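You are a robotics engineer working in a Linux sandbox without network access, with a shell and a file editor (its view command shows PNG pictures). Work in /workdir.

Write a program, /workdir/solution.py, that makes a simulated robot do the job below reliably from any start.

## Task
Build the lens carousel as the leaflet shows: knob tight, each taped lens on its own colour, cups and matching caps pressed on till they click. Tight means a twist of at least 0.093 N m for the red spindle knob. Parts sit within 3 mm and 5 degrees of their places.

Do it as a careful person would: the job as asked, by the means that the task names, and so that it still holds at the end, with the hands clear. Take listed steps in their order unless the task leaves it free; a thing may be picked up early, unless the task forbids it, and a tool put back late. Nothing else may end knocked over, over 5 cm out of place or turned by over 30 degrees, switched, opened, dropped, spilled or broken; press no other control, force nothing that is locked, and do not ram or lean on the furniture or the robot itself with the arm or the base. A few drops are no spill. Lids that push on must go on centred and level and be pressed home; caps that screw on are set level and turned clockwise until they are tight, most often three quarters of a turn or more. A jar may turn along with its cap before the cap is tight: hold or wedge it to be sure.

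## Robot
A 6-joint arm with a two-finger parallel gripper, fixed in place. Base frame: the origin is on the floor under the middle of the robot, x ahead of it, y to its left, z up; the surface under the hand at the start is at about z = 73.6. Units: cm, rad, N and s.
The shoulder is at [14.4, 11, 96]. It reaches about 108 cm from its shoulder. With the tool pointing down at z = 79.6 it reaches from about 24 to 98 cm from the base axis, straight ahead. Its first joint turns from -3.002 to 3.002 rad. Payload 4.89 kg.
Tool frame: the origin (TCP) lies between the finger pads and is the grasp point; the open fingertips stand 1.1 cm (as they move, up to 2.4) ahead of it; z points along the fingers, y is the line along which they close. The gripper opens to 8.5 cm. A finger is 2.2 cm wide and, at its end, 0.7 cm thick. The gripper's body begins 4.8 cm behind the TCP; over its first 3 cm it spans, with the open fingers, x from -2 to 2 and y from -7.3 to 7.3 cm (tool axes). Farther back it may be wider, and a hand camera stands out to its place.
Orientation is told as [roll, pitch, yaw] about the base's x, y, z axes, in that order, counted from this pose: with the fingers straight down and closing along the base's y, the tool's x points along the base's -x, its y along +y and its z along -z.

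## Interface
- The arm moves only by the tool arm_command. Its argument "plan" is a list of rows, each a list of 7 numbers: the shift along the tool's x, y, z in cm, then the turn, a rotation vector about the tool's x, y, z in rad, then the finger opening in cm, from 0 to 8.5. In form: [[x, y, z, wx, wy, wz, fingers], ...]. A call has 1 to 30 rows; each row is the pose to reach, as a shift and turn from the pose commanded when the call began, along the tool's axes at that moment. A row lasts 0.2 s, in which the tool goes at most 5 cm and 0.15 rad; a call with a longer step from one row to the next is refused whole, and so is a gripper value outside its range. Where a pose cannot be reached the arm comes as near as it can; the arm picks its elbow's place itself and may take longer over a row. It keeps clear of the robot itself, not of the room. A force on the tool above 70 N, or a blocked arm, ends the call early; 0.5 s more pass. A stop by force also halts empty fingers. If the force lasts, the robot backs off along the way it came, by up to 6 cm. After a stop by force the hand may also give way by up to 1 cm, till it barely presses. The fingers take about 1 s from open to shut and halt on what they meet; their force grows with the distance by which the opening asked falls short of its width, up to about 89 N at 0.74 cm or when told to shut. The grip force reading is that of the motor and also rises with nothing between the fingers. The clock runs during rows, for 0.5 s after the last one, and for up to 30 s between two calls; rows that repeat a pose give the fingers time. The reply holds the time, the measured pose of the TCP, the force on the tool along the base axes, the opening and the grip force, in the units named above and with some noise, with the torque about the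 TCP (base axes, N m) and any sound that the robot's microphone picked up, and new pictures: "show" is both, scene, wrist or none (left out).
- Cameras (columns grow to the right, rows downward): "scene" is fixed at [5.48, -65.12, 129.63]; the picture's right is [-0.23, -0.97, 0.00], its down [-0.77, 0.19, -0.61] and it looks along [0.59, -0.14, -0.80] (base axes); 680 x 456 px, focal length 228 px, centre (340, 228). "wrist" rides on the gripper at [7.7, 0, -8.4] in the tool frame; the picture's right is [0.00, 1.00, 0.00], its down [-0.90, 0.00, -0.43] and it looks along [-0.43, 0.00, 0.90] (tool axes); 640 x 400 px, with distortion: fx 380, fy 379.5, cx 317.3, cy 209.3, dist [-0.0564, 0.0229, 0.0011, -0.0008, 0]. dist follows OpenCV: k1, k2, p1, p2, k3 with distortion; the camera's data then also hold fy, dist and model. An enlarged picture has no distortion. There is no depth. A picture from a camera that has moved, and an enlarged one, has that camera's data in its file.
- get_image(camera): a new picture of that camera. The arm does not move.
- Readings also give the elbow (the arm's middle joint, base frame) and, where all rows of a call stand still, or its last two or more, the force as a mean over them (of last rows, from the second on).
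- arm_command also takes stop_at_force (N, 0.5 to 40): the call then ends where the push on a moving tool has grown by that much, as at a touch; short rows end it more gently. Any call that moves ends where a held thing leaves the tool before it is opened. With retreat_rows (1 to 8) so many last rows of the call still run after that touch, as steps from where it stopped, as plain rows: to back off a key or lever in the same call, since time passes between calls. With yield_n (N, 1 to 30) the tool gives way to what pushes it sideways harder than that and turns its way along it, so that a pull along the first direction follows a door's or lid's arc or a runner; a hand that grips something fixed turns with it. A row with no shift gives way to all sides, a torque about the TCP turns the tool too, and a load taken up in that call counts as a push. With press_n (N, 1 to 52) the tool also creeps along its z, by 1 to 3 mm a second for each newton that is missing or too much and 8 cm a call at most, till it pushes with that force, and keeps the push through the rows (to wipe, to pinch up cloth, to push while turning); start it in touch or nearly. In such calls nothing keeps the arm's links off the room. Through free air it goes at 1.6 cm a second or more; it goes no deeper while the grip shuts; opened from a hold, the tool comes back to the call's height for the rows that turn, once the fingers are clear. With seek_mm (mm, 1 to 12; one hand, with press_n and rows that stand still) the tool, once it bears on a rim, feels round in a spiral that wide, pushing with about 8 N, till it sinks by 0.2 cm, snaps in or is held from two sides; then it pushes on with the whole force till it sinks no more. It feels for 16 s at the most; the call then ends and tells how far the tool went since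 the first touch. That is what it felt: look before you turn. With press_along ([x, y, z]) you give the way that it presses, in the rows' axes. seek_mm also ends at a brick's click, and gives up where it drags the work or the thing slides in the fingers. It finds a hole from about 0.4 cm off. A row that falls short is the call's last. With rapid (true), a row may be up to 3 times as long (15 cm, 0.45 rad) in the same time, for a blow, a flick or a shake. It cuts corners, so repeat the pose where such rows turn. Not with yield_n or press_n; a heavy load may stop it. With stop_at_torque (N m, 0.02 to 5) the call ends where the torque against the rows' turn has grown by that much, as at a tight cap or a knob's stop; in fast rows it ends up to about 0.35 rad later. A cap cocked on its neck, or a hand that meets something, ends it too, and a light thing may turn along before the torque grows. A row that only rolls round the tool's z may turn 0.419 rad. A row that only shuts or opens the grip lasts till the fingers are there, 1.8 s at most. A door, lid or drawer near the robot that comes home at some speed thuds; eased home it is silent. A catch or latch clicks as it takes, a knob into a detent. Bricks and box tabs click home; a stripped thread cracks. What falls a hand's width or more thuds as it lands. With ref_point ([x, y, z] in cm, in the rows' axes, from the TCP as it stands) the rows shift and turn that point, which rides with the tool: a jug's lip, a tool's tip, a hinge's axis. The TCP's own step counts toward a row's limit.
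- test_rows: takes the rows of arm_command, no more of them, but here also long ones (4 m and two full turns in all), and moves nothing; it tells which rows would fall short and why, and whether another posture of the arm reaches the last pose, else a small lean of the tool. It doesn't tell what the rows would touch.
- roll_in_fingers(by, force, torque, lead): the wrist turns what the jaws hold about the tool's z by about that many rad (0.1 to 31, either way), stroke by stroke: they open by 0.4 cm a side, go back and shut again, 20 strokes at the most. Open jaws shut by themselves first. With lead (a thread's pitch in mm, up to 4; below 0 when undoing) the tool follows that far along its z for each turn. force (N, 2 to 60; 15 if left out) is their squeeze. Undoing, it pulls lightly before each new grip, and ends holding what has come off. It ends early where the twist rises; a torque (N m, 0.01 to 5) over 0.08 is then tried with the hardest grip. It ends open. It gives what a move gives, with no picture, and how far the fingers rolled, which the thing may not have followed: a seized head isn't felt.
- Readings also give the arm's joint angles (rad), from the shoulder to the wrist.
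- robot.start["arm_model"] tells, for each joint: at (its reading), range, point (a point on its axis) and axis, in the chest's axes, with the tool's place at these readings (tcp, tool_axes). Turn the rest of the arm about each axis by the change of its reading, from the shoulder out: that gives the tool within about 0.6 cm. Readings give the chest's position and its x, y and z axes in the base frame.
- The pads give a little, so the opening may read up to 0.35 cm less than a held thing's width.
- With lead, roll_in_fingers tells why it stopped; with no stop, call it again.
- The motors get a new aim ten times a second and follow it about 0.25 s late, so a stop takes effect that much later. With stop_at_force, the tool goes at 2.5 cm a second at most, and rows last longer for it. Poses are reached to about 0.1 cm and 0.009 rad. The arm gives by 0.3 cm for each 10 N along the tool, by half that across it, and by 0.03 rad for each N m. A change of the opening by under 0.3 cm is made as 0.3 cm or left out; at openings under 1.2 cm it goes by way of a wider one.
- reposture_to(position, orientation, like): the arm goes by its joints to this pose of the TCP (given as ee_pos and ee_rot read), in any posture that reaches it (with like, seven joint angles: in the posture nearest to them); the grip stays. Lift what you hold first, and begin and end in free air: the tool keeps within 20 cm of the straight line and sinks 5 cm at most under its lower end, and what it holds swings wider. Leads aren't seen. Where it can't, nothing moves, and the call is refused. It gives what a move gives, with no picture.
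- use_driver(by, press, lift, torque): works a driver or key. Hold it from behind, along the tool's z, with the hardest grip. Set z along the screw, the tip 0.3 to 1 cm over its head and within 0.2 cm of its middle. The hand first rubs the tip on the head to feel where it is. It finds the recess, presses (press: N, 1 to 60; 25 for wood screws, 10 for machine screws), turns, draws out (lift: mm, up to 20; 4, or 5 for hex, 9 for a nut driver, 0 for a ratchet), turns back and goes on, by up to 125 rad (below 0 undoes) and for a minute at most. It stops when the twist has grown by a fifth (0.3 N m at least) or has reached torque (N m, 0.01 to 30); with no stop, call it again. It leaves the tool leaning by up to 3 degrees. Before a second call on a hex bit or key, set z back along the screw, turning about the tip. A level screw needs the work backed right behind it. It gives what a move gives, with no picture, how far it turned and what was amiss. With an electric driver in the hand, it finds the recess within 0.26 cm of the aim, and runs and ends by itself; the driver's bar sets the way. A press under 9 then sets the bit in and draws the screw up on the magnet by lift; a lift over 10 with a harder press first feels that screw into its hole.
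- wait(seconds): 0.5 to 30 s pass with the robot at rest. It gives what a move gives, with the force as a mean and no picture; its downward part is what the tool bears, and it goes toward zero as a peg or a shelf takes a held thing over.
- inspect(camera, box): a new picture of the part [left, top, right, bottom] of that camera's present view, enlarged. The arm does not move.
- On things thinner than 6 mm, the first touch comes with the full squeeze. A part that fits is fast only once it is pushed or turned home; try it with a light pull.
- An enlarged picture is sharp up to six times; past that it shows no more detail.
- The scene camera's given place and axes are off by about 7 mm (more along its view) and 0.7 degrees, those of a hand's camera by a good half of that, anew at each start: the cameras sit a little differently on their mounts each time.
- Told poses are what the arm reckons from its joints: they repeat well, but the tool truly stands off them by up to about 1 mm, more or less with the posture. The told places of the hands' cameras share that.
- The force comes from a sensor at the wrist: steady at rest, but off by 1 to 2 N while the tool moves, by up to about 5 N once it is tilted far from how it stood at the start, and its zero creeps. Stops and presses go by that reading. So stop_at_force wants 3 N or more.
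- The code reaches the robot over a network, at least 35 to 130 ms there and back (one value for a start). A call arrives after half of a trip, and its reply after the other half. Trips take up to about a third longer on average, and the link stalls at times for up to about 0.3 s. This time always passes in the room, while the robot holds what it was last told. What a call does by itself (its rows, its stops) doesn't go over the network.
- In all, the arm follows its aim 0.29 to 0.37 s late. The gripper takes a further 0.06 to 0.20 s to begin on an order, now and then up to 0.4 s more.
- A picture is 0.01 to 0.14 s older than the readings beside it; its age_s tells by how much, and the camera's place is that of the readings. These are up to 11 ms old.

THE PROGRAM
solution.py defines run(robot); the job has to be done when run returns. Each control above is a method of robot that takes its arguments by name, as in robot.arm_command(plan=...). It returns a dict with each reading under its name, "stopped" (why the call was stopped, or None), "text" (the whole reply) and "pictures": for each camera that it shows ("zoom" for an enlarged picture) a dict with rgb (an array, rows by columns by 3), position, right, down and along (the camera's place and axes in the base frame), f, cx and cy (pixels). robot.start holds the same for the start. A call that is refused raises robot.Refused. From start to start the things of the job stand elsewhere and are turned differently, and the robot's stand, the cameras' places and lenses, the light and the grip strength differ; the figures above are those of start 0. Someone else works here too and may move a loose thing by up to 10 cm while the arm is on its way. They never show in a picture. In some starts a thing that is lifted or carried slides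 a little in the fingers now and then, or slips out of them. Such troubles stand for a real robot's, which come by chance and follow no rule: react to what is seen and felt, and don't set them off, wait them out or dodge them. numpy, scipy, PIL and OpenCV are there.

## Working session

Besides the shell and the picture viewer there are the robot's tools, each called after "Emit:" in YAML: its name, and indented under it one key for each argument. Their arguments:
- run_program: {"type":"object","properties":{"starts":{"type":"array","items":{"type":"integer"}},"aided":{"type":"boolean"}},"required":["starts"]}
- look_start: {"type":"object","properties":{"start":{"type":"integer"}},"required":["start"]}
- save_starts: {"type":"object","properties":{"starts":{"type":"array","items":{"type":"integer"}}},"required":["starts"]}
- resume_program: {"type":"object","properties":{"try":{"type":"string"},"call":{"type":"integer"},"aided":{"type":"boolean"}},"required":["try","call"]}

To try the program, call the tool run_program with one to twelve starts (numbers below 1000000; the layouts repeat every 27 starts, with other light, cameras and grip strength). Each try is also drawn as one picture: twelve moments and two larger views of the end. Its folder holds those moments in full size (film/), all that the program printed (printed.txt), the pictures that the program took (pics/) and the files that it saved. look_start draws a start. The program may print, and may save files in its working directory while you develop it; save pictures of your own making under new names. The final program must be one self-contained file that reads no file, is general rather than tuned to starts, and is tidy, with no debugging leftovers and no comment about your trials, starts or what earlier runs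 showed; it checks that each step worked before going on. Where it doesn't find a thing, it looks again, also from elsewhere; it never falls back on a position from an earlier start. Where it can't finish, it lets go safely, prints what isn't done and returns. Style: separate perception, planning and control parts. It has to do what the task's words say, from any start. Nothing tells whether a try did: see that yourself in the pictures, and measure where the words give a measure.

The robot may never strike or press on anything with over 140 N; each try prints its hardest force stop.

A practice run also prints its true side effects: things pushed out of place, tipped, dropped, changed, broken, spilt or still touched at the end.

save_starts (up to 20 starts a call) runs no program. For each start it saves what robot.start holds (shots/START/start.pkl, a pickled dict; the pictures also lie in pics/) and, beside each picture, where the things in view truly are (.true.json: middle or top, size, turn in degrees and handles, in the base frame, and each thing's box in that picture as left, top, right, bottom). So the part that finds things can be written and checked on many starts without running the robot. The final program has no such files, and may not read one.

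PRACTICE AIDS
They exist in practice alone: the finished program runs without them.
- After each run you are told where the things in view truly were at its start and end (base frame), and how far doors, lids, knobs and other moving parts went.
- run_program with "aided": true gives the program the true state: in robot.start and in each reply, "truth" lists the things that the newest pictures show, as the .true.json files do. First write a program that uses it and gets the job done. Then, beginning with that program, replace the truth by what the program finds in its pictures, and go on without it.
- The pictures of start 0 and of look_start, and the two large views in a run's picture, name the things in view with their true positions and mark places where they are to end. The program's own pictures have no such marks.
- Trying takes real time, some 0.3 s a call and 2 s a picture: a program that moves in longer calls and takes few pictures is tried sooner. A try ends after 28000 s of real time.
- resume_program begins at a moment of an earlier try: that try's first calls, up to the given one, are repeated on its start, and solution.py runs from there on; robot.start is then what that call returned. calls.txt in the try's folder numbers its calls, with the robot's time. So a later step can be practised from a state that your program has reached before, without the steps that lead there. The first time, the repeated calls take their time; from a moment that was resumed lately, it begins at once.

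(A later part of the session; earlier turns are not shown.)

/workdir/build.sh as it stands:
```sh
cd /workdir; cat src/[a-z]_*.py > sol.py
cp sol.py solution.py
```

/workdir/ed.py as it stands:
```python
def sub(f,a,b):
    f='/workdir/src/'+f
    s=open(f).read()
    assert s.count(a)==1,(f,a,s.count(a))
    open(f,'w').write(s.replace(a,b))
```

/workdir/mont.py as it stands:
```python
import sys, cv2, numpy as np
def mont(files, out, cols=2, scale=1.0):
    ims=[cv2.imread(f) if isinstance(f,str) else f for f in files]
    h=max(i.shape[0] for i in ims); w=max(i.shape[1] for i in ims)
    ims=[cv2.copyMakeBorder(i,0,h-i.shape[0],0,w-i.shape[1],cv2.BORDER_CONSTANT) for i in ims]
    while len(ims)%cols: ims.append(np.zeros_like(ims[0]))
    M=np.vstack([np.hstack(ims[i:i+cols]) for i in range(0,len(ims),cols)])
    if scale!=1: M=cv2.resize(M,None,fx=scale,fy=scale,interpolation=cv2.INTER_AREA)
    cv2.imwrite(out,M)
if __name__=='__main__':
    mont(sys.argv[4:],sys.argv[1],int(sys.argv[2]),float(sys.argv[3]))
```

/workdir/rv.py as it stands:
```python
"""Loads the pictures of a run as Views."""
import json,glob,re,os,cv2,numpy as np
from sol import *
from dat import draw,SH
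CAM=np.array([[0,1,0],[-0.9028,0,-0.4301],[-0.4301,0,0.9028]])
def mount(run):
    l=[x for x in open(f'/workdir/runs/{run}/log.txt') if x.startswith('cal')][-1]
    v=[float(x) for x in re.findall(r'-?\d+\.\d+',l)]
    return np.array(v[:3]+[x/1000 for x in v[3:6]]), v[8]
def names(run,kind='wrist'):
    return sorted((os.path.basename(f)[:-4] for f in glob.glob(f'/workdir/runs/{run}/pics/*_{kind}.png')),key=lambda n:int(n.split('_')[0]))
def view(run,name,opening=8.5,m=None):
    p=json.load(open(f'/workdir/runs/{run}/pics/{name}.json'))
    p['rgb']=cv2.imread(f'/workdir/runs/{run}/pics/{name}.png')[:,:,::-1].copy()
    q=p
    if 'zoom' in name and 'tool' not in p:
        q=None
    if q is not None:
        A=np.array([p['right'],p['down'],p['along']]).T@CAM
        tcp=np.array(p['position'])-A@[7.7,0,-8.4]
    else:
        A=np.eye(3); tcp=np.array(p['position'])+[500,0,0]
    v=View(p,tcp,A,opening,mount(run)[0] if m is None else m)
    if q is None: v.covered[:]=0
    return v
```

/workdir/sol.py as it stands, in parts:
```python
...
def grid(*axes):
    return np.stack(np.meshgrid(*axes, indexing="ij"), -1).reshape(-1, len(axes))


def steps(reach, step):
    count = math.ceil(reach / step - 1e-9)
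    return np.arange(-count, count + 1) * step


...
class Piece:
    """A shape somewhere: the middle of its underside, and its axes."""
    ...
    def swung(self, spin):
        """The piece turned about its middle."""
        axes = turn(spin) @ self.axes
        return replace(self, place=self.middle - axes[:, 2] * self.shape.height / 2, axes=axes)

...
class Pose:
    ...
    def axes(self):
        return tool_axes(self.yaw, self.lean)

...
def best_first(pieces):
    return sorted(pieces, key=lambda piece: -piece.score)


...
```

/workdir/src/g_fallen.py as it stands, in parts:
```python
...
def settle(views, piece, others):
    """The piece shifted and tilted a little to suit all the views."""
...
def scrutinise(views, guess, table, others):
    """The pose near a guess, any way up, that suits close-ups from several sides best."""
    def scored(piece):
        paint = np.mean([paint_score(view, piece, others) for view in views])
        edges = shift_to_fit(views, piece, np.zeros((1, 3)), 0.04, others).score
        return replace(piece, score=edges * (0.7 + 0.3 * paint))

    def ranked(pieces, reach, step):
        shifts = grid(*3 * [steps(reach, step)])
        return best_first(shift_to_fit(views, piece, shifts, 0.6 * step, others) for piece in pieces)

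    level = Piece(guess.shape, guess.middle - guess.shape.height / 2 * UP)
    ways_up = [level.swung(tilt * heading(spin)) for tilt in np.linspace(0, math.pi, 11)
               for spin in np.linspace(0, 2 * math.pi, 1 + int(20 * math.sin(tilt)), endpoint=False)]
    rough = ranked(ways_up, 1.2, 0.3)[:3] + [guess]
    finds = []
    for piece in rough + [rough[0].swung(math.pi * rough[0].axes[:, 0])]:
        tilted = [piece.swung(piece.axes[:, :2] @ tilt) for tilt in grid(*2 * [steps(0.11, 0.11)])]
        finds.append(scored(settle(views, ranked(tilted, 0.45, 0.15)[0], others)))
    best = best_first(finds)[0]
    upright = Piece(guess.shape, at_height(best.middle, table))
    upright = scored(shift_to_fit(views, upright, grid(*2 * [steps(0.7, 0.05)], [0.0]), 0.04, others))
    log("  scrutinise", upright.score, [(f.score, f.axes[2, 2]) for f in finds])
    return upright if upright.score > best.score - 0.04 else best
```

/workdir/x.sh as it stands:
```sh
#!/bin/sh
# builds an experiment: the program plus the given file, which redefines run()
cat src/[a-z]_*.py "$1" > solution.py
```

```bash
cd /workdir && python3 - <<'E'
from ed import sub
sub('g_fallen.py','''np.linspace(0, math.pi, 11)
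               for spin in np.linspace(0, 2 * math.pi, 1 + int(20 * math.sin(tilt)), endpoint=False)]
    rough = ranked(ways_up, 1.2, 0.3)[:3] + [guess]
    finds = []
    for piece in rough + [rough[0].swung(math.pi * rough[0].axes[:, 0])]:
        tilted = [piece.swung(piece.axes[:, :2] @ tilt) for tilt in grid(*2 * [steps(0.11, 0.11)])]
        finds.append(scored(settle(views, ranked(tilted, 0.45, 0.15)[0], others)))
    best = best_first(finds)[0]
''','''np.linspace(0, math.pi, 13)
               for spin in np.linspace(0, 2 * math.pi, 1 + int(26 * math.sin(tilt)), endpoint=False)]
    finds = best_first(refined(piece) for piece in ranked(ways_up, 1.0, 0.17)[:6] + [guess])
    best = best_first([finds[0], refined(finds[0].swung(math.pi * finds[0].axes[:, 0]))])[0]
''')
sub('g_fallen.py','''    level = Piece(guess.shape, guess.middle''','''    def refined(piece):
        tilted = [piece.swung(piece.axes[:, :2] @ tilt) for tilt in grid(*2 * [steps(0.1, 0.1)])]
        return scored(settle(views, ranked(tilted, 0.4, 0.1)[0], others))

    level = Piece(guess.shape, guess.middle''')
E
sh build.sh && python3 t3.py
```

```text
027_start14 [411, 414, 417] [(array([ 71.3, -22.3,  74.3]), np.float64(0.4))] 0.2
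  ['  scrutinise', 0.25, [[0.58, -0.01], [0.46, -0.0], [0.3, 1.0], [0.29, 1.0], [0.29, 0.86], [0.27, 0.88], [0.27, 0.88]]]
[419, 421, 423] [ 71.6  -22.36  74.84] [-1.    0.   -0.01] 0.5827494262259806 6.5
027_start19 [295, 297, 300] [(array([ 64.6, -24.1,  74.4]), np.float64(0.42))] 0.2
  ['  scrutinise', 0.24, [[0.6, -0.0], [0.49, -0.03], [0.48, -0.03], [0.29, 0.82], [0.27, 0.84], [0.26, 0.99], [0.25, 0.86]]]
[302, 304, 307] [ 64.82 -24.28  75.12] [-0.54  0.84 -0.  ] 0.6021925830247528 6.4
027_start28 [357, 359, 362] [(array([74.3,  1.5, 74.2]), np.float64(0.38))] 0.1
  ['  scrutinise', 0.21, [[0.58, -0.0], [0.47, -0.02], [0.38, -0.09], [0.36, 0.09], [0.3, 0.88], [0.29, 0.89], [0.25, 1.0]]]
[364, 366, 368] [74.43  1.41 74.78] [-0.66  0.75 -0.  ] 0.5763665940680579 6.6
027_start7 [1032, 1034, 1037] [(array([ 51.7, -45.8,  83.6]), np.float64(0.63))] 3.7
```

```bash
cd /workdir && echo "TRIES = 7" >> e2.py && sh x.sh e2.py && python3 -c "import solution"
```

```text
(no output)
```

Emit:
run_program:
  starts: [7,14,28,29,32,36]

```text
start 7: the program ran to its end; ended at 2279 s after 1194 calls; force stops 0; side effects: none; picture: runs/028_start7/film.png
truly, at the start (base frame, cm): iron carousel foot middle [55.8, -51.0, 78.8], turned -44.0 degrees; nylon glide ring middle [55.5, -27.6, 75.2], turned 159.0 degrees; pegged wooden platter middle [76.3, -36.3, 76.5], turned 105.0 degrees; brass collar middle [65.4, -20.8, 75.0], turned -91.0 degrees; blue-taped lens middle [19.5, -43.5, 77.5], turned 27.0 degrees; green-taped lens middle [21.7, -56.3, 77.9], turned -133.0 degrees; yellow-taped lens middle [39.1, -55.9, 77.0], turned -175.0 degrees; white-taped lens middle [15.4, -81.0, 78.3], turned -101.0 degrees; red spindle knob middle [44.9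, -22.2, 75.6], turned -16.0 degrees; grey lens cup middle [37.7, -29.6, 75.7], turned -79.0 degrees; blue-dotted cap middle [36.8, -68.8, 75.2], turned 139.0 degrees; grey lens cup middle [43.3, -41.0, 75.7], turned 58.0 degrees; green-dotted cap middle [14.3, -62.2, 75.2], turned 35.0 degrees; grey lens cup middle [28.8, -40.7, 75.7], turned -3.0 degrees; yellow-dotted cap middle [14.8, -51.3, 75.2], turned -157.0 degrees; grey lens cup middle [47.6, -62.9, 75.7], turned 95.0 degrees
truly, at the end (base frame, cm): pegged wooden platter middle [55.8, -50.9, 79.3], turned 81.0 degrees; brass collar middle [55.8, -50.9, 81.6], turned -113.0 degrees; blue-taped lens middle [59.7, -56.3, 82.5], turned 66.0 degrees; green-taped lens middle [61.2, -47.0, 82.9], turned -90.0 degrees; yellow-taped lens middle [51.9, -45.6, 82.0], turned -163.0 degrees; white-taped lens middle [50.5, -54.9, 83.3], turned -15.0 degrees; red spindle knob middle [55.8, -51.0, 83.1], turned -20.0 degrees; grey lens cup middle [61.2, -47.1, 79.7], turned -116.0 degrees; blue-dotted cap middle [59.7, -56.3, 85.2], turned 158.0 degrees; grey lens cup middle [51.9, -45.6, 79.7], turned 65.0 degrees; green-dotted cap middle [61.2, -47.0, 86.0], turned 76.0 degrees; grey lens cup middle [59.7, -56.3, 79.7], turned 52.0 degrees; yellow-dotted cap middle [51.9, -45.6, 84.1], turned -75.0 degrees; grey lens cup middle [50.5, -54.8, 79.7], turned 86.0 degrees; white-dotted cap middle [50.5, -54.9, 86.7], turned 170.0 degrees; leaflet middle [55.6, -81.9, 87.9], turned -137.0 degrees
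The carousel is built.

start 14: the program ran to its end; ended at 2779 s after 1440 calls; force stops 0; side effects: none; picture: runs/028_start14/film.png
truly, at the start (base frame, cm): iron carousel foot middle [63.3, -43.8, 77.4], turned -128.0 degrees; nylon glide ring middle [63.9, -4.4, 73.8], turned -44.0 degrees; pegged wooden platter middle [79.4, -21.2, 75.1], turned -29.0 degrees; brass collar middle [65.1, -31.0, 73.6], turned -92.0 degrees; blue-taped lens middle [37.8, -54.6, 76.1], turned -55.0 degrees; green-taped lens middle [43.2, -77.3, 76.5], turned 0.0 degrees; yellow-taped lens middle [57.6, -57.4, 75.6], turned 46.0 degrees; white-taped lens middle [79.9, -46.1, 76.9], turned 55.0 degrees; red spindle knob middle [74.9, -37.0, 74.2], turned -114.0 degrees; grey lens cup middle [55.7, -29.8, 74.3], turned 75.0 degrees; blue-dotted cap middle [51.0, -66.0, 73.8], turned -88.0 degrees; grey lens cup middle [49.8, -50.7, 74.3], turned -40.0 degrees; green-dotted cap middle [33.8, -64.3, 73.8], turned 168.0 degrees; grey lens cup middle [47.6, -36.1, 74.3], turned -155.0 degrees; yellow-dotted cap middle [54.7, -75.4, 73.8], turned 147.0 degrees; grey lens cup middle [28.9, -74.2, 74.3], turned 5.0 degrees
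truly, at the end (base frame, cm): pegged wooden platter middle [63.3, -43.7, 77.9], turned -60.0 degrees; brass collar middle [63.3, -43.7, 80.2], turned 11.0 degrees; blue-taped lens middle [56.8, -41.9, 81.1], turned -7.0 degrees; green-taped lens middle [61.5, -50.1, 81.5], turned 78.0 degrees; yellow-taped lens middle [69.7, -45.4, 80.6], turned 87.0 degrees; white-taped lens middle [65.0, -37.3, 81.9], turned -53.0 degrees; red spindle knob middle [63.2, -43.7, 81.7], turned 29.0 degrees; grey lens cup middle [69.6, -45.4, 78.3], turned 71.0 degrees; blue-dotted cap middle [56.8, -41.9, 83.8], turned 173.0 degrees; grey lens cup middle [65.0, -37.3, 78.3], turned -104.0 degrees; green-dotted cap middle [61.5, -50.1, 84.7], turned -166.0 degrees; grey lens cup middle [61.5, -50.1, 78.3], turned 106.0 degrees; yellow-dotted cap middle [69.7, -45.4, 82.8], turned 171.0 degrees; grey lens cup middle [56.9, -42.0, 78.3], turned 38.0 degrees; white-dotted cap middle [65.0, -37.3, 85.4], turned -171.0 degrees
The carousel is built.

start 28: the program ran to its end; ended at 1345 s after 710 calls; force stops 0; side effects: lt lens white is still touched; picture: runs/028_start28/film.png
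truly, at the start (base frame, cm): iron carousel foot middle [73.7, -35.9, 77.4], turned -124.0 degrees; nylon glide ring middle [78.7, -9.9, 73.8], turned 68.0 degrees; pegged wooden platter middle [94.9, -21.5, 75.1], turned -163.0 degrees; brass collar middle [68.8, -1.3, 73.6], turned -139.0 degrees; blue-taped lens middle [64.5, -48.6, 76.1], turned -59.0 degrees; green-taped lens middle [34.5, -65.3, 76.5], turned -139.0 degrees; yellow-taped lens middle [86.3, -41.2, 75.6], turned -17.0 degrees; white-taped lens middle [73.4, -52.0, 76.9], turned -120.0 degrees; red spindle knob middle [77.6, 3.5, 74.2], turned 105.0 degrees; grey lens cup middle [65.3, -9.3, 74.3], turned 52.0 degrees; blue-dotted cap middle [60.4, -71.4, 73.8], turned -43.0 degrees; grey lens cup middle [54.8, -29.6, 74.3], turned 157.0 degrees; green-dotted cap middle [34.8, -52.4, 73.8], turned -5.0 degrees; grey lens cup middle [62.4, -21.3, 74.3], turned -125.0 degrees; yellow-dotted cap middle [53.1, -48.4, 73.8], turned 34.0 degrees; grey lens cup middle [46.6, -64.7, 74.3], turned -75.0 degrees
truly, at the end (base frame, cm): iron carousel foot middle [73.7, -35.8, 77.4], turned -133.0 degrees; pegged wooden platter middle [73.7, -35.8, 77.9], turned 122.0 degrees; blue-taped lens middle [64.5, -48.6, 76.1], turned -59.0 degrees; green-taped lens middle [34.5, -65.3, 76.5], turned -139.0 degrees; yellow-taped lens middle [86.3, -41.2, 75.6], turned -17.0 degrees; white-taped lens middle [65.9, -17.2, 77.4], turned -45.0 degrees; red spindle knob middle [73.7, -35.8, 81.7], turned -122.0 degrees; grey lens cup middle [75.2, -29.3, 78.3], turned 16.0 degrees; blue-dotted cap middle [60.4, -71.4, 73.8], turned -43.0 degrees; grey lens cup middle [67.3, -34.3, 78.3], turned 168.0 degrees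; green-dotted cap middle [34.8, -52.4, 73.8], turned -5.0 degrees; grey lens cup middle [72.3, -42.2, 78.3], turned 154.0 degrees; yellow-dotted cap middle [53.1, -48.4, 73.8], turned 34.0 degrees; grey lens cup middle [80.2, -37.2, 78.3], turned -43.0 degrees; white-dotted cap middle [69.9, -64.1, 73.8], turned 29.0 degrees
Stopped, as the white-taped lens sits badly in the fingers. Not done: white-taped lens, yellow-taped lens, green-taped lens, blue-taped lens, white-dotted cap, yellow-dotted cap, green-dotted cap, blue-dotted cap.
The hand is not clear yet: the white-taped lens sits badly in the fingers.
The hand is not clear yet: the white-taped lens sits badly in the fingers.
The hand is not clear yet: the white-taped lens sits badly in the fingers.

start 29: the program ran to its end; ended at 337 s after 223 calls; force stops 0; side effects: none; picture: runs/028_start29/film.png
truly, at the start (base frame, cm): iron carousel foot middle [55.1, -36.9, 77.4], turned -122.0 degrees; nylon glide ring middle [58.2, -2.1, 73.8], turned 62.0 degrees; pegged wooden platter middle [79.2, -23.2, 75.1], turned 114.0 degrees; brass collar middle [53.8, -9.2, 73.6], turned 55.0 degrees; blue-taped lens middle [42.3, -58.0, 76.1], turned 153.0 degrees; green-taped lens middle [30.1, -76.0, 76.5], turned 176.0 degrees; yellow-taped lens middle [71.7, -42.7, 75.6], turned -15.0 degrees; white-taped lens middle [63.6, -52.4, 76.9], turned 83.0 degrees; red spindle knob middle [60.5, -17.0, 74.2], turned 14.0 degrees; grey lens cup middle [52.1, -15.5, 74.3], turned -123.0 degrees; blue-dotted cap middle [32.6, -64.9, 73.8], turned 119.0 degrees; grey lens cup middle [42.9, -45.1, 74.3], turned -82.0 degrees; green-dotted cap middle [21.1, -59.6, 73.8], turned 130.0 degrees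; grey lens cup middle [42.6, -28.2, 74.3], turned 161.0 degrees; yellow-dotted cap middle [49.9, -68.6, 73.8], turned 45.0 degrees; grey lens cup middle [34.2, -52.8, 74.3], turned 95.0 degrees
truly, at the end (base frame, cm): 
Stopped, as there is no way to take the collar. Not done: collar, knob, cup, cup, cup, cup, white-taped lens, yellow-taped lens, green-taped lens, blue-taped lens, white-dotted cap, yellow-dotted cap, green-dotted cap, blue-dotted cap.

start 32: the program ran to its end; ended at 2051 s after 1105 calls; force stops 0; side effects: none; picture: runs/028_start32/film.png
truly, at the start (base frame, cm): iron carousel foot middle [61.2, -42.4, 78.8], turned -97.0 degrees; nylon glide ring middle [61.9, -13.9, 75.2], turned -174.0 degrees; pegged wooden platter middle [78.4, -22.0, 76.5], turned 52.0 degrees; brass collar middle [50.5, -33.0, 75.0], turned 13.0 degrees; blue-taped lens middle [45.9, -53.5, 77.5], turned -138.0 degrees; green-taped lens middle [11.5, -54.0, 77.9], turned 124.0 degrees; yellow-taped lens middle [19.2, -62.9, 76.9], turned 87.0 degrees; white-taped lens middle [26.0, -50.6, 78.2], turned -43.0 degrees; red spindle knob middle [50.4, -14.8, 75.6], turned 21.0 degrees; grey lens cup middle [55.1, -20.8, 75.6], turned 109.0 degrees; blue-dotted cap middle [32.3, -63.7, 75.1], turned -106.0 degrees; grey lens cup middle [68.6, -6.0, 75.6], turned -122.0 degrees; green-dotted cap middle [40.6, -28.1, 75.1], turned 121.0 degrees; grey lens cup middle [32.4, -33.0, 75.6], turned -168.0 degrees; yellow-dotted cap middle [20.8, -43.3, 75.1], turned -140.0 degrees; grey lens cup middle [35.3, -43.7, 75.6], turned -122.0 degrees
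truly, at the end (base frame, cm): pegged wooden platter middle [61.2, -42.4, 79.3], turned 85.0 degrees; brass collar middle [61.2, -42.4, 81.6], turned 21.0 degrees; blue-taped lens middle [65.4, -47.4, 82.5], turned -36.0 degrees; green-taped lens middle [66.2, -38.1, 82.9], turned -106.0 degrees; yellow-taped lens middle [57.0, -37.3, 81.9], turned 127.0 degrees; white-taped lens middle [56.2, -46.6, 83.2], turned -8.0 degrees; red spindle knob middle [61.2, -42.4, 83.1], turned 113.0 degrees; grey lens cup middle [56.1, -46.6, 79.6], turned 27.0 degrees; blue-dotted cap middle [65.4, -47.4, 85.2], turned -78.0 degrees; grey lens cup middle [65.4, -47.4, 79.6], turned -154.0 degrees; green-dotted cap middle [66.2, -38.1, 86.0], turned -163.0 degrees; grey lens cup middle [66.2, -38.1, 79.6], turned -95.0 degrees; yellow-dotted cap middle [57.0, -37.3, 84.1], turned -97.0 degrees; grey lens cup middle [56.9, -37.3, 79.6], turned -95.0 degrees; white-dotted cap middle [56.2, -46.6, 86.7], turned -31.0 degrees
The carousel is built.

start 36: the program ran to its end; ended at 2545 s after 1281 calls; force stops 0; side effects: none; picture: runs/028_start36/film.png
truly, at the start (base frame, cm): iron carousel foot middle [86.1, -35.8, 78.5], turned 153.0 degrees; nylon glide ring middle [87.0, -1.1, 74.9], turned -150.0 degrees; pegged wooden platter middle [102.0, -17.2, 76.2], turned 137.0 degrees; brass collar middle [69.3, -24.2, 74.7], turned -144.0 degrees; blue-taped lens middle [78.1, -60.1, 77.2], turned -29.0 degrees; green-taped lens middle [52.5, -50.1, 77.6], turned -176.0 degrees; yellow-taped lens middle [71.8, -48.5, 76.6], turned -48.0 degrees; white-taped lens middle [41.4, -63.7, 77.9], turned -116.0 degrees; red spindle knob middle [63.2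, -19.7, 75.3], turned 113.0 degrees; grey lens cup middle [76.4, 1.1, 75.3], turned 61.0 degrees; blue-dotted cap middle [59.8, -67.2, 74.8], turned 35.0 degrees; grey lens cup middle [58.2, -27.9, 75.3], turned 7.0 degrees; green-dotted cap middle [44.6, -43.4, 74.8], turned 118.0 degrees; grey lens cup middle [68.0, -37.7, 75.3], turned 12.0 degrees; yellow-dotted cap middle [67.8, -60.9, 74.8], turned -132.0 degrees; grey lens cup middle [57.8, -42.6, 75.3], turned 50.0 degrees
truly, at the end (base frame, cm): iron carousel foot middle [86.1, -35.8, 78.5], turned 153.0 degrees; pegged wooden platter middle [86.1, -35.8, 79.0], turned 114.0 degrees; blue-taped lens middle [92.3, -38.2, 82.2], turned -96.0 degrees; green-taped lens middle [88.4, -29.6, 82.6], turned 176.0 degrees; yellow-taped lens middle [79.9, -33.4, 81.6], turned -36.0 degrees; white-taped lens middle [83.8, -42.0, 82.9], turned -83.0 degrees; red spindle knob middle [86.1, -35.8, 82.8], turned 15.0 degrees; grey lens cup middle [92.3, -38.1, 79.3], turned 36.0 degrees; blue-dotted cap middle [92.3, -38.2, 84.9], turned 72.0 degrees; grey lens cup middle [79.9, -33.5, 79.3], turned 11.0 degrees; green-dotted cap middle [88.4, -29.6, 85.7], turned 144.0 degrees; grey lens cup middle [83.8, -42.0, 79.3], turned -121.0 degrees; yellow-dotted cap middle [79.9, -33.4, 83.8], turned -111.0 degrees; grey lens cup middle [88.4, -29.6, 79.3], turned 62.0 degrees; white-dotted cap middle [83.8, -42.0, 86.4], turned 172.0 degrees
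The carousel is built.
```

```bash
cd /workdir; for r in 7 14 32 36 28 29; do echo == $r $(grep -c "INJ" runs/028_start$r/log.txt); grep "PRINT" runs/028_start$r/log.txt | grep -v INJ | cut -c1-110 | uniq -c | head -6; done; grep -A400 "INJECT white-t" runs/028_start28/log.txt | cut -c1-150 | head -26; grep -A400 "INJECT collar" runs/028_start29/log.txt | cut -c1-150 | head -7
```

```text
== 7 13
      1 PRINT Trying again: the knob did not run down its thread.
      1 PRINT The carousel is built.
== 14 15
      1 PRINT Trying again: the knob sits askew in the fingers.
      1 PRINT Trying again: the knob is not where it was.
      1 PRINT Trying again: the knob did not run down its thread.
      1 PRINT The carousel is built.
== 32 17
      1 PRINT The carousel is built.
== 36 11
      2 PRINT Trying again: the knob sits askew in the fingers.
      1 PRINT Trying again: the knob did not run down its thread.
      1 PRINT The carousel is built.
== 28 11
      5 PRINT Trying again: the white-taped lens sits badly in the fingers.
      1 PRINT Stopped, as the white-taped lens sits badly in the fingers. Not done: white-taped lens, yellow-taped len
      3 PRINT The hand is not clear yet: the white-taped lens sits badly in the fingers.
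== 29 2
      5 PRINT Trying again: there is no way to take the collar.
      1 PRINT Stopped, as there is no way to take the collar. Not done: collar, knob, cup, cup, cup, cup, white-taped 
INJECT white-taped lens [72.30 -42.29 80.33]
PRINT Trying again: INJ white-ta.
carousel [[73.69 -35.80 75.97] 0.44] @v099
discs 1.61 0.33 @v100
  scrutinise 0.07 [[0.53 1.00] [0.53 1.00] [0.31 0.99] [0.22 -0.99] [0.21 -0.94] [0.21 -0.96] [0.20 -0.97]]
locate white-taped lens 0.46 [72.18 -42.27 81.84] [0.00 -0.00 1.00] 0.53 @v101
shift aside white-taped lens
fix white-taped lens [72.16 -42.27 78.19] [-0.01 -0.01 0.00] 0.61 0.90 @v102
fix white-taped lens [72.16 -42.24 78.19] [0.00 0.03 0.00] 0.63 0.80 @v103
grasp [72.25 -42.24 84.64] -1.25 0.00 [13.09 -0.74 0.51] False
  same/slid 0.56 0.56 [0.00 0.00 0.02] 0.00
hold [-0.01 -0.03 0.01] 0.00 0.56 5.04 @v104
carry [66.90 -16.52 81.12] 0.00 0.01 [29.41 -0.48 -0.48]
  same/slid 0.64 0.64 [0.00 0.00 -0.01] -0.00
hold [0.05 -0.00 -0.01] 0.00 0.64 5.04 @v105
  same/slid -0.01 0.16 [-0.64 0.00 1.18] -0.32
hold [-0.15 0.13 0.00] 0.00 -0.01 4.85 @v106
PRINT Trying again: the white-taped lens sits badly in the fingers.
  same/slid -0.00 0.18 [-0.88 -0.01 1.27] -0.29
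hold [0.14 0.13 -0.00] -0.00 -0.00 4.85 @v107
PRINT Trying again: the white-taped lens sits badly in the fingers.
  same/slid 0.01 0.17 [-1.31 0.03 1.04] -0.41
hold [-0.13 0.09 -0.00] 0.00 0.01 4.85 @v108
PRINT Trying again: the white-taped lens sits badly in the fingers.
  same/slid -0.00 0.19 [-1.23 -0.00 1.12] -0.40
hold [-0.14 0.10 0.00] 0.00 -0.00 4.85 @v109
INJECT collar [64.59 -27.99 78.88]
PRINT Trying again: INJ collar.
carousel [[55.19 -37.05 76.03] 0.61] @v021
discs 2.09 0.52 @v022
  scrutinise 0.08 [[0.30 -0.17] [0.28 -0.02] [0.27 0.14] [0.26 0.04] [0.26 0.08] [0.24 0.03] [0.20 0.33]]
locate collar 0.48 [79.84 -0.17 74.30] [0.98 -0.13 -0.17] 0.30 @v023
  scrutinise 0.41 [[0.39 1.00] [0.39 -0.94] [0.33 0.20] [0.32 -0.26] [0.31 0.26] [0.28 0.25] [0.19 -0.27]]
```

```bash
cd /workdir && python3 mont.py tmp/m.png 4 0.7 runs/028_start28/v105.jpg runs/028_start28/v106.jpg runs/028_start29/v023.jpg runs/028_start29/v024.jpg; grep -A400 "INJECT collar" runs/028_start29/log.txt | cut -c1-150 | sed -n 8,9p; grep -A400 "tumble" runs/028_start7/log.txt | grep -v "same/\|^fix\|carry" | cut -c1-170 | head -44
```

```text
locate collar 0.42 [62.73 -30.91 73.63] [0.00 0.00 1.00] 0.41 @v024
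shift aside collar
PRINT Trying again: INJECTED tumble of knob.
  scrutinise 0.51 [[0.59 1.00] [0.59 1.00] [0.57 -1.00] [0.52 -1.00] [0.52 -1.00] [0.51 -1.00] [0.50 -1.00]]
locate knob 0.75 [59.09 -27.57 75.73] [-0.00 -0.00 1.00] 0.59 @v042
grasp [58.98 -27.55 77.49] -0.64 0 [33.07 -0.70 -0.07] False
hold [0.00 -0.00 0.00] 0.00 0.63 3.20 @v046
hold [0.01 -0.01 0.00] 0.00 0.70 3.20 @v047
hold [0.02 0.02 0.01] 0.00 0.67 3.20 @v048
rolled [55.90 -50.91 85.53] the grip shut on nothing 12.04 0.00
rolled [55.90 -50.90 85.38] the jaws are shut, and hold nothing 0.00 0.00
rolled [55.87 -50.89 85.41] the jaws are shut, and hold nothing 0.00 0.00
rolled [55.86 -50.89 85.37] the jaws are shut, and hold nothing 0.00 0.00
rolled [55.88 -50.85 85.38] the jaws are shut, and hold nothing 0.00 0.00
rolled [55.84 -50.93 85.38] the jaws are shut, and hold nothing 0.00 0.00
rolled [55.85 -50.88 85.38] the jaws are shut, and hold nothing 0.00 0.00
rolled [55.86 -50.89 85.38] the jaws are shut, and hold nothing 0.00 0.00
rolled [55.83 -50.90 85.36] the jaws are shut, and hold nothing 0.00 0.00
rolled [55.83 -50.88 85.36] the jaws are shut, and hold nothing 0.00 0.00
PRINT Trying again: the knob did not run down its thread.
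carousel [[55.89 -50.95 77.40] 0.58] @v049
discs 1.58 0.49 @v050
  scrutinise 0.00 [[0.65 1.00] [0.64 1.00] [0.62 1.00] [0.55 0.99] [0.54 0.99] [0.54 0.99] [0.54 1.00]]
locate knob 0.66 [63.05 -50.85 79.64] [0.00 -0.00 1.00] 0.65 @v051
shift aside knob
grasp [63.07 -50.85 81.25] -1.56 0.00 [15.80 -0.90 0.65] False
hold [0.01 -0.01 0.01] 0.00 0.69 3.16 @v054
hold [-0.05 0.03 0.00] -0.01 0.76 3.16 @v055
grasp [64.34 -33.45 77.42] -0.21 0 [25.54 -0.72 -0.51] False
hold [0.01 0.02 0.00] -0.00 0.76 3.16 @v059
hold [0.01 -0.02 -0.00] 0.00 0.72 3.16 @v060
rolled [55.85 -50.93 85.34] None 17.98 4.76
rolled [55.82 -50.94 85.13] None 15.71 4.76
rolled [55.83 -50.96 85.15] the twist at the wrist rose to the torque asked for 3.53 4.67
twist -0.03 [0.00 0.07 0.08 0.07 0.06 0.08 0.35]
carousel [[55.91 -50.92 77.40] 0.49] @v062
discs 1.62 0.50 @v063
== fit cup 1038.30 call 491
grasp [47.65 -62.82 77.12] -1.77 0 [17.29 -1.16 0.61] False
hold [0.03 -0.05 0.00] 0.01 0.64 5.45 @v067
hold [0.02 0.03 -0.00] 0.00 0.67 5.45 @v068
down [-0.01 -0.01 0.33] [0.11 0.73 -0.34] False
pressed [0.07 -0.10 -0.14] 0 [1.62 0.91 9.44] True
== fit cup 1097.20 call 530
grasp [43.26 -40.89 77.20] -1.15 0 [37.60 -1.08 0.07] False
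hold [0.05 -0.01 0.00] 0.01 0.61 5.48 @v074
```

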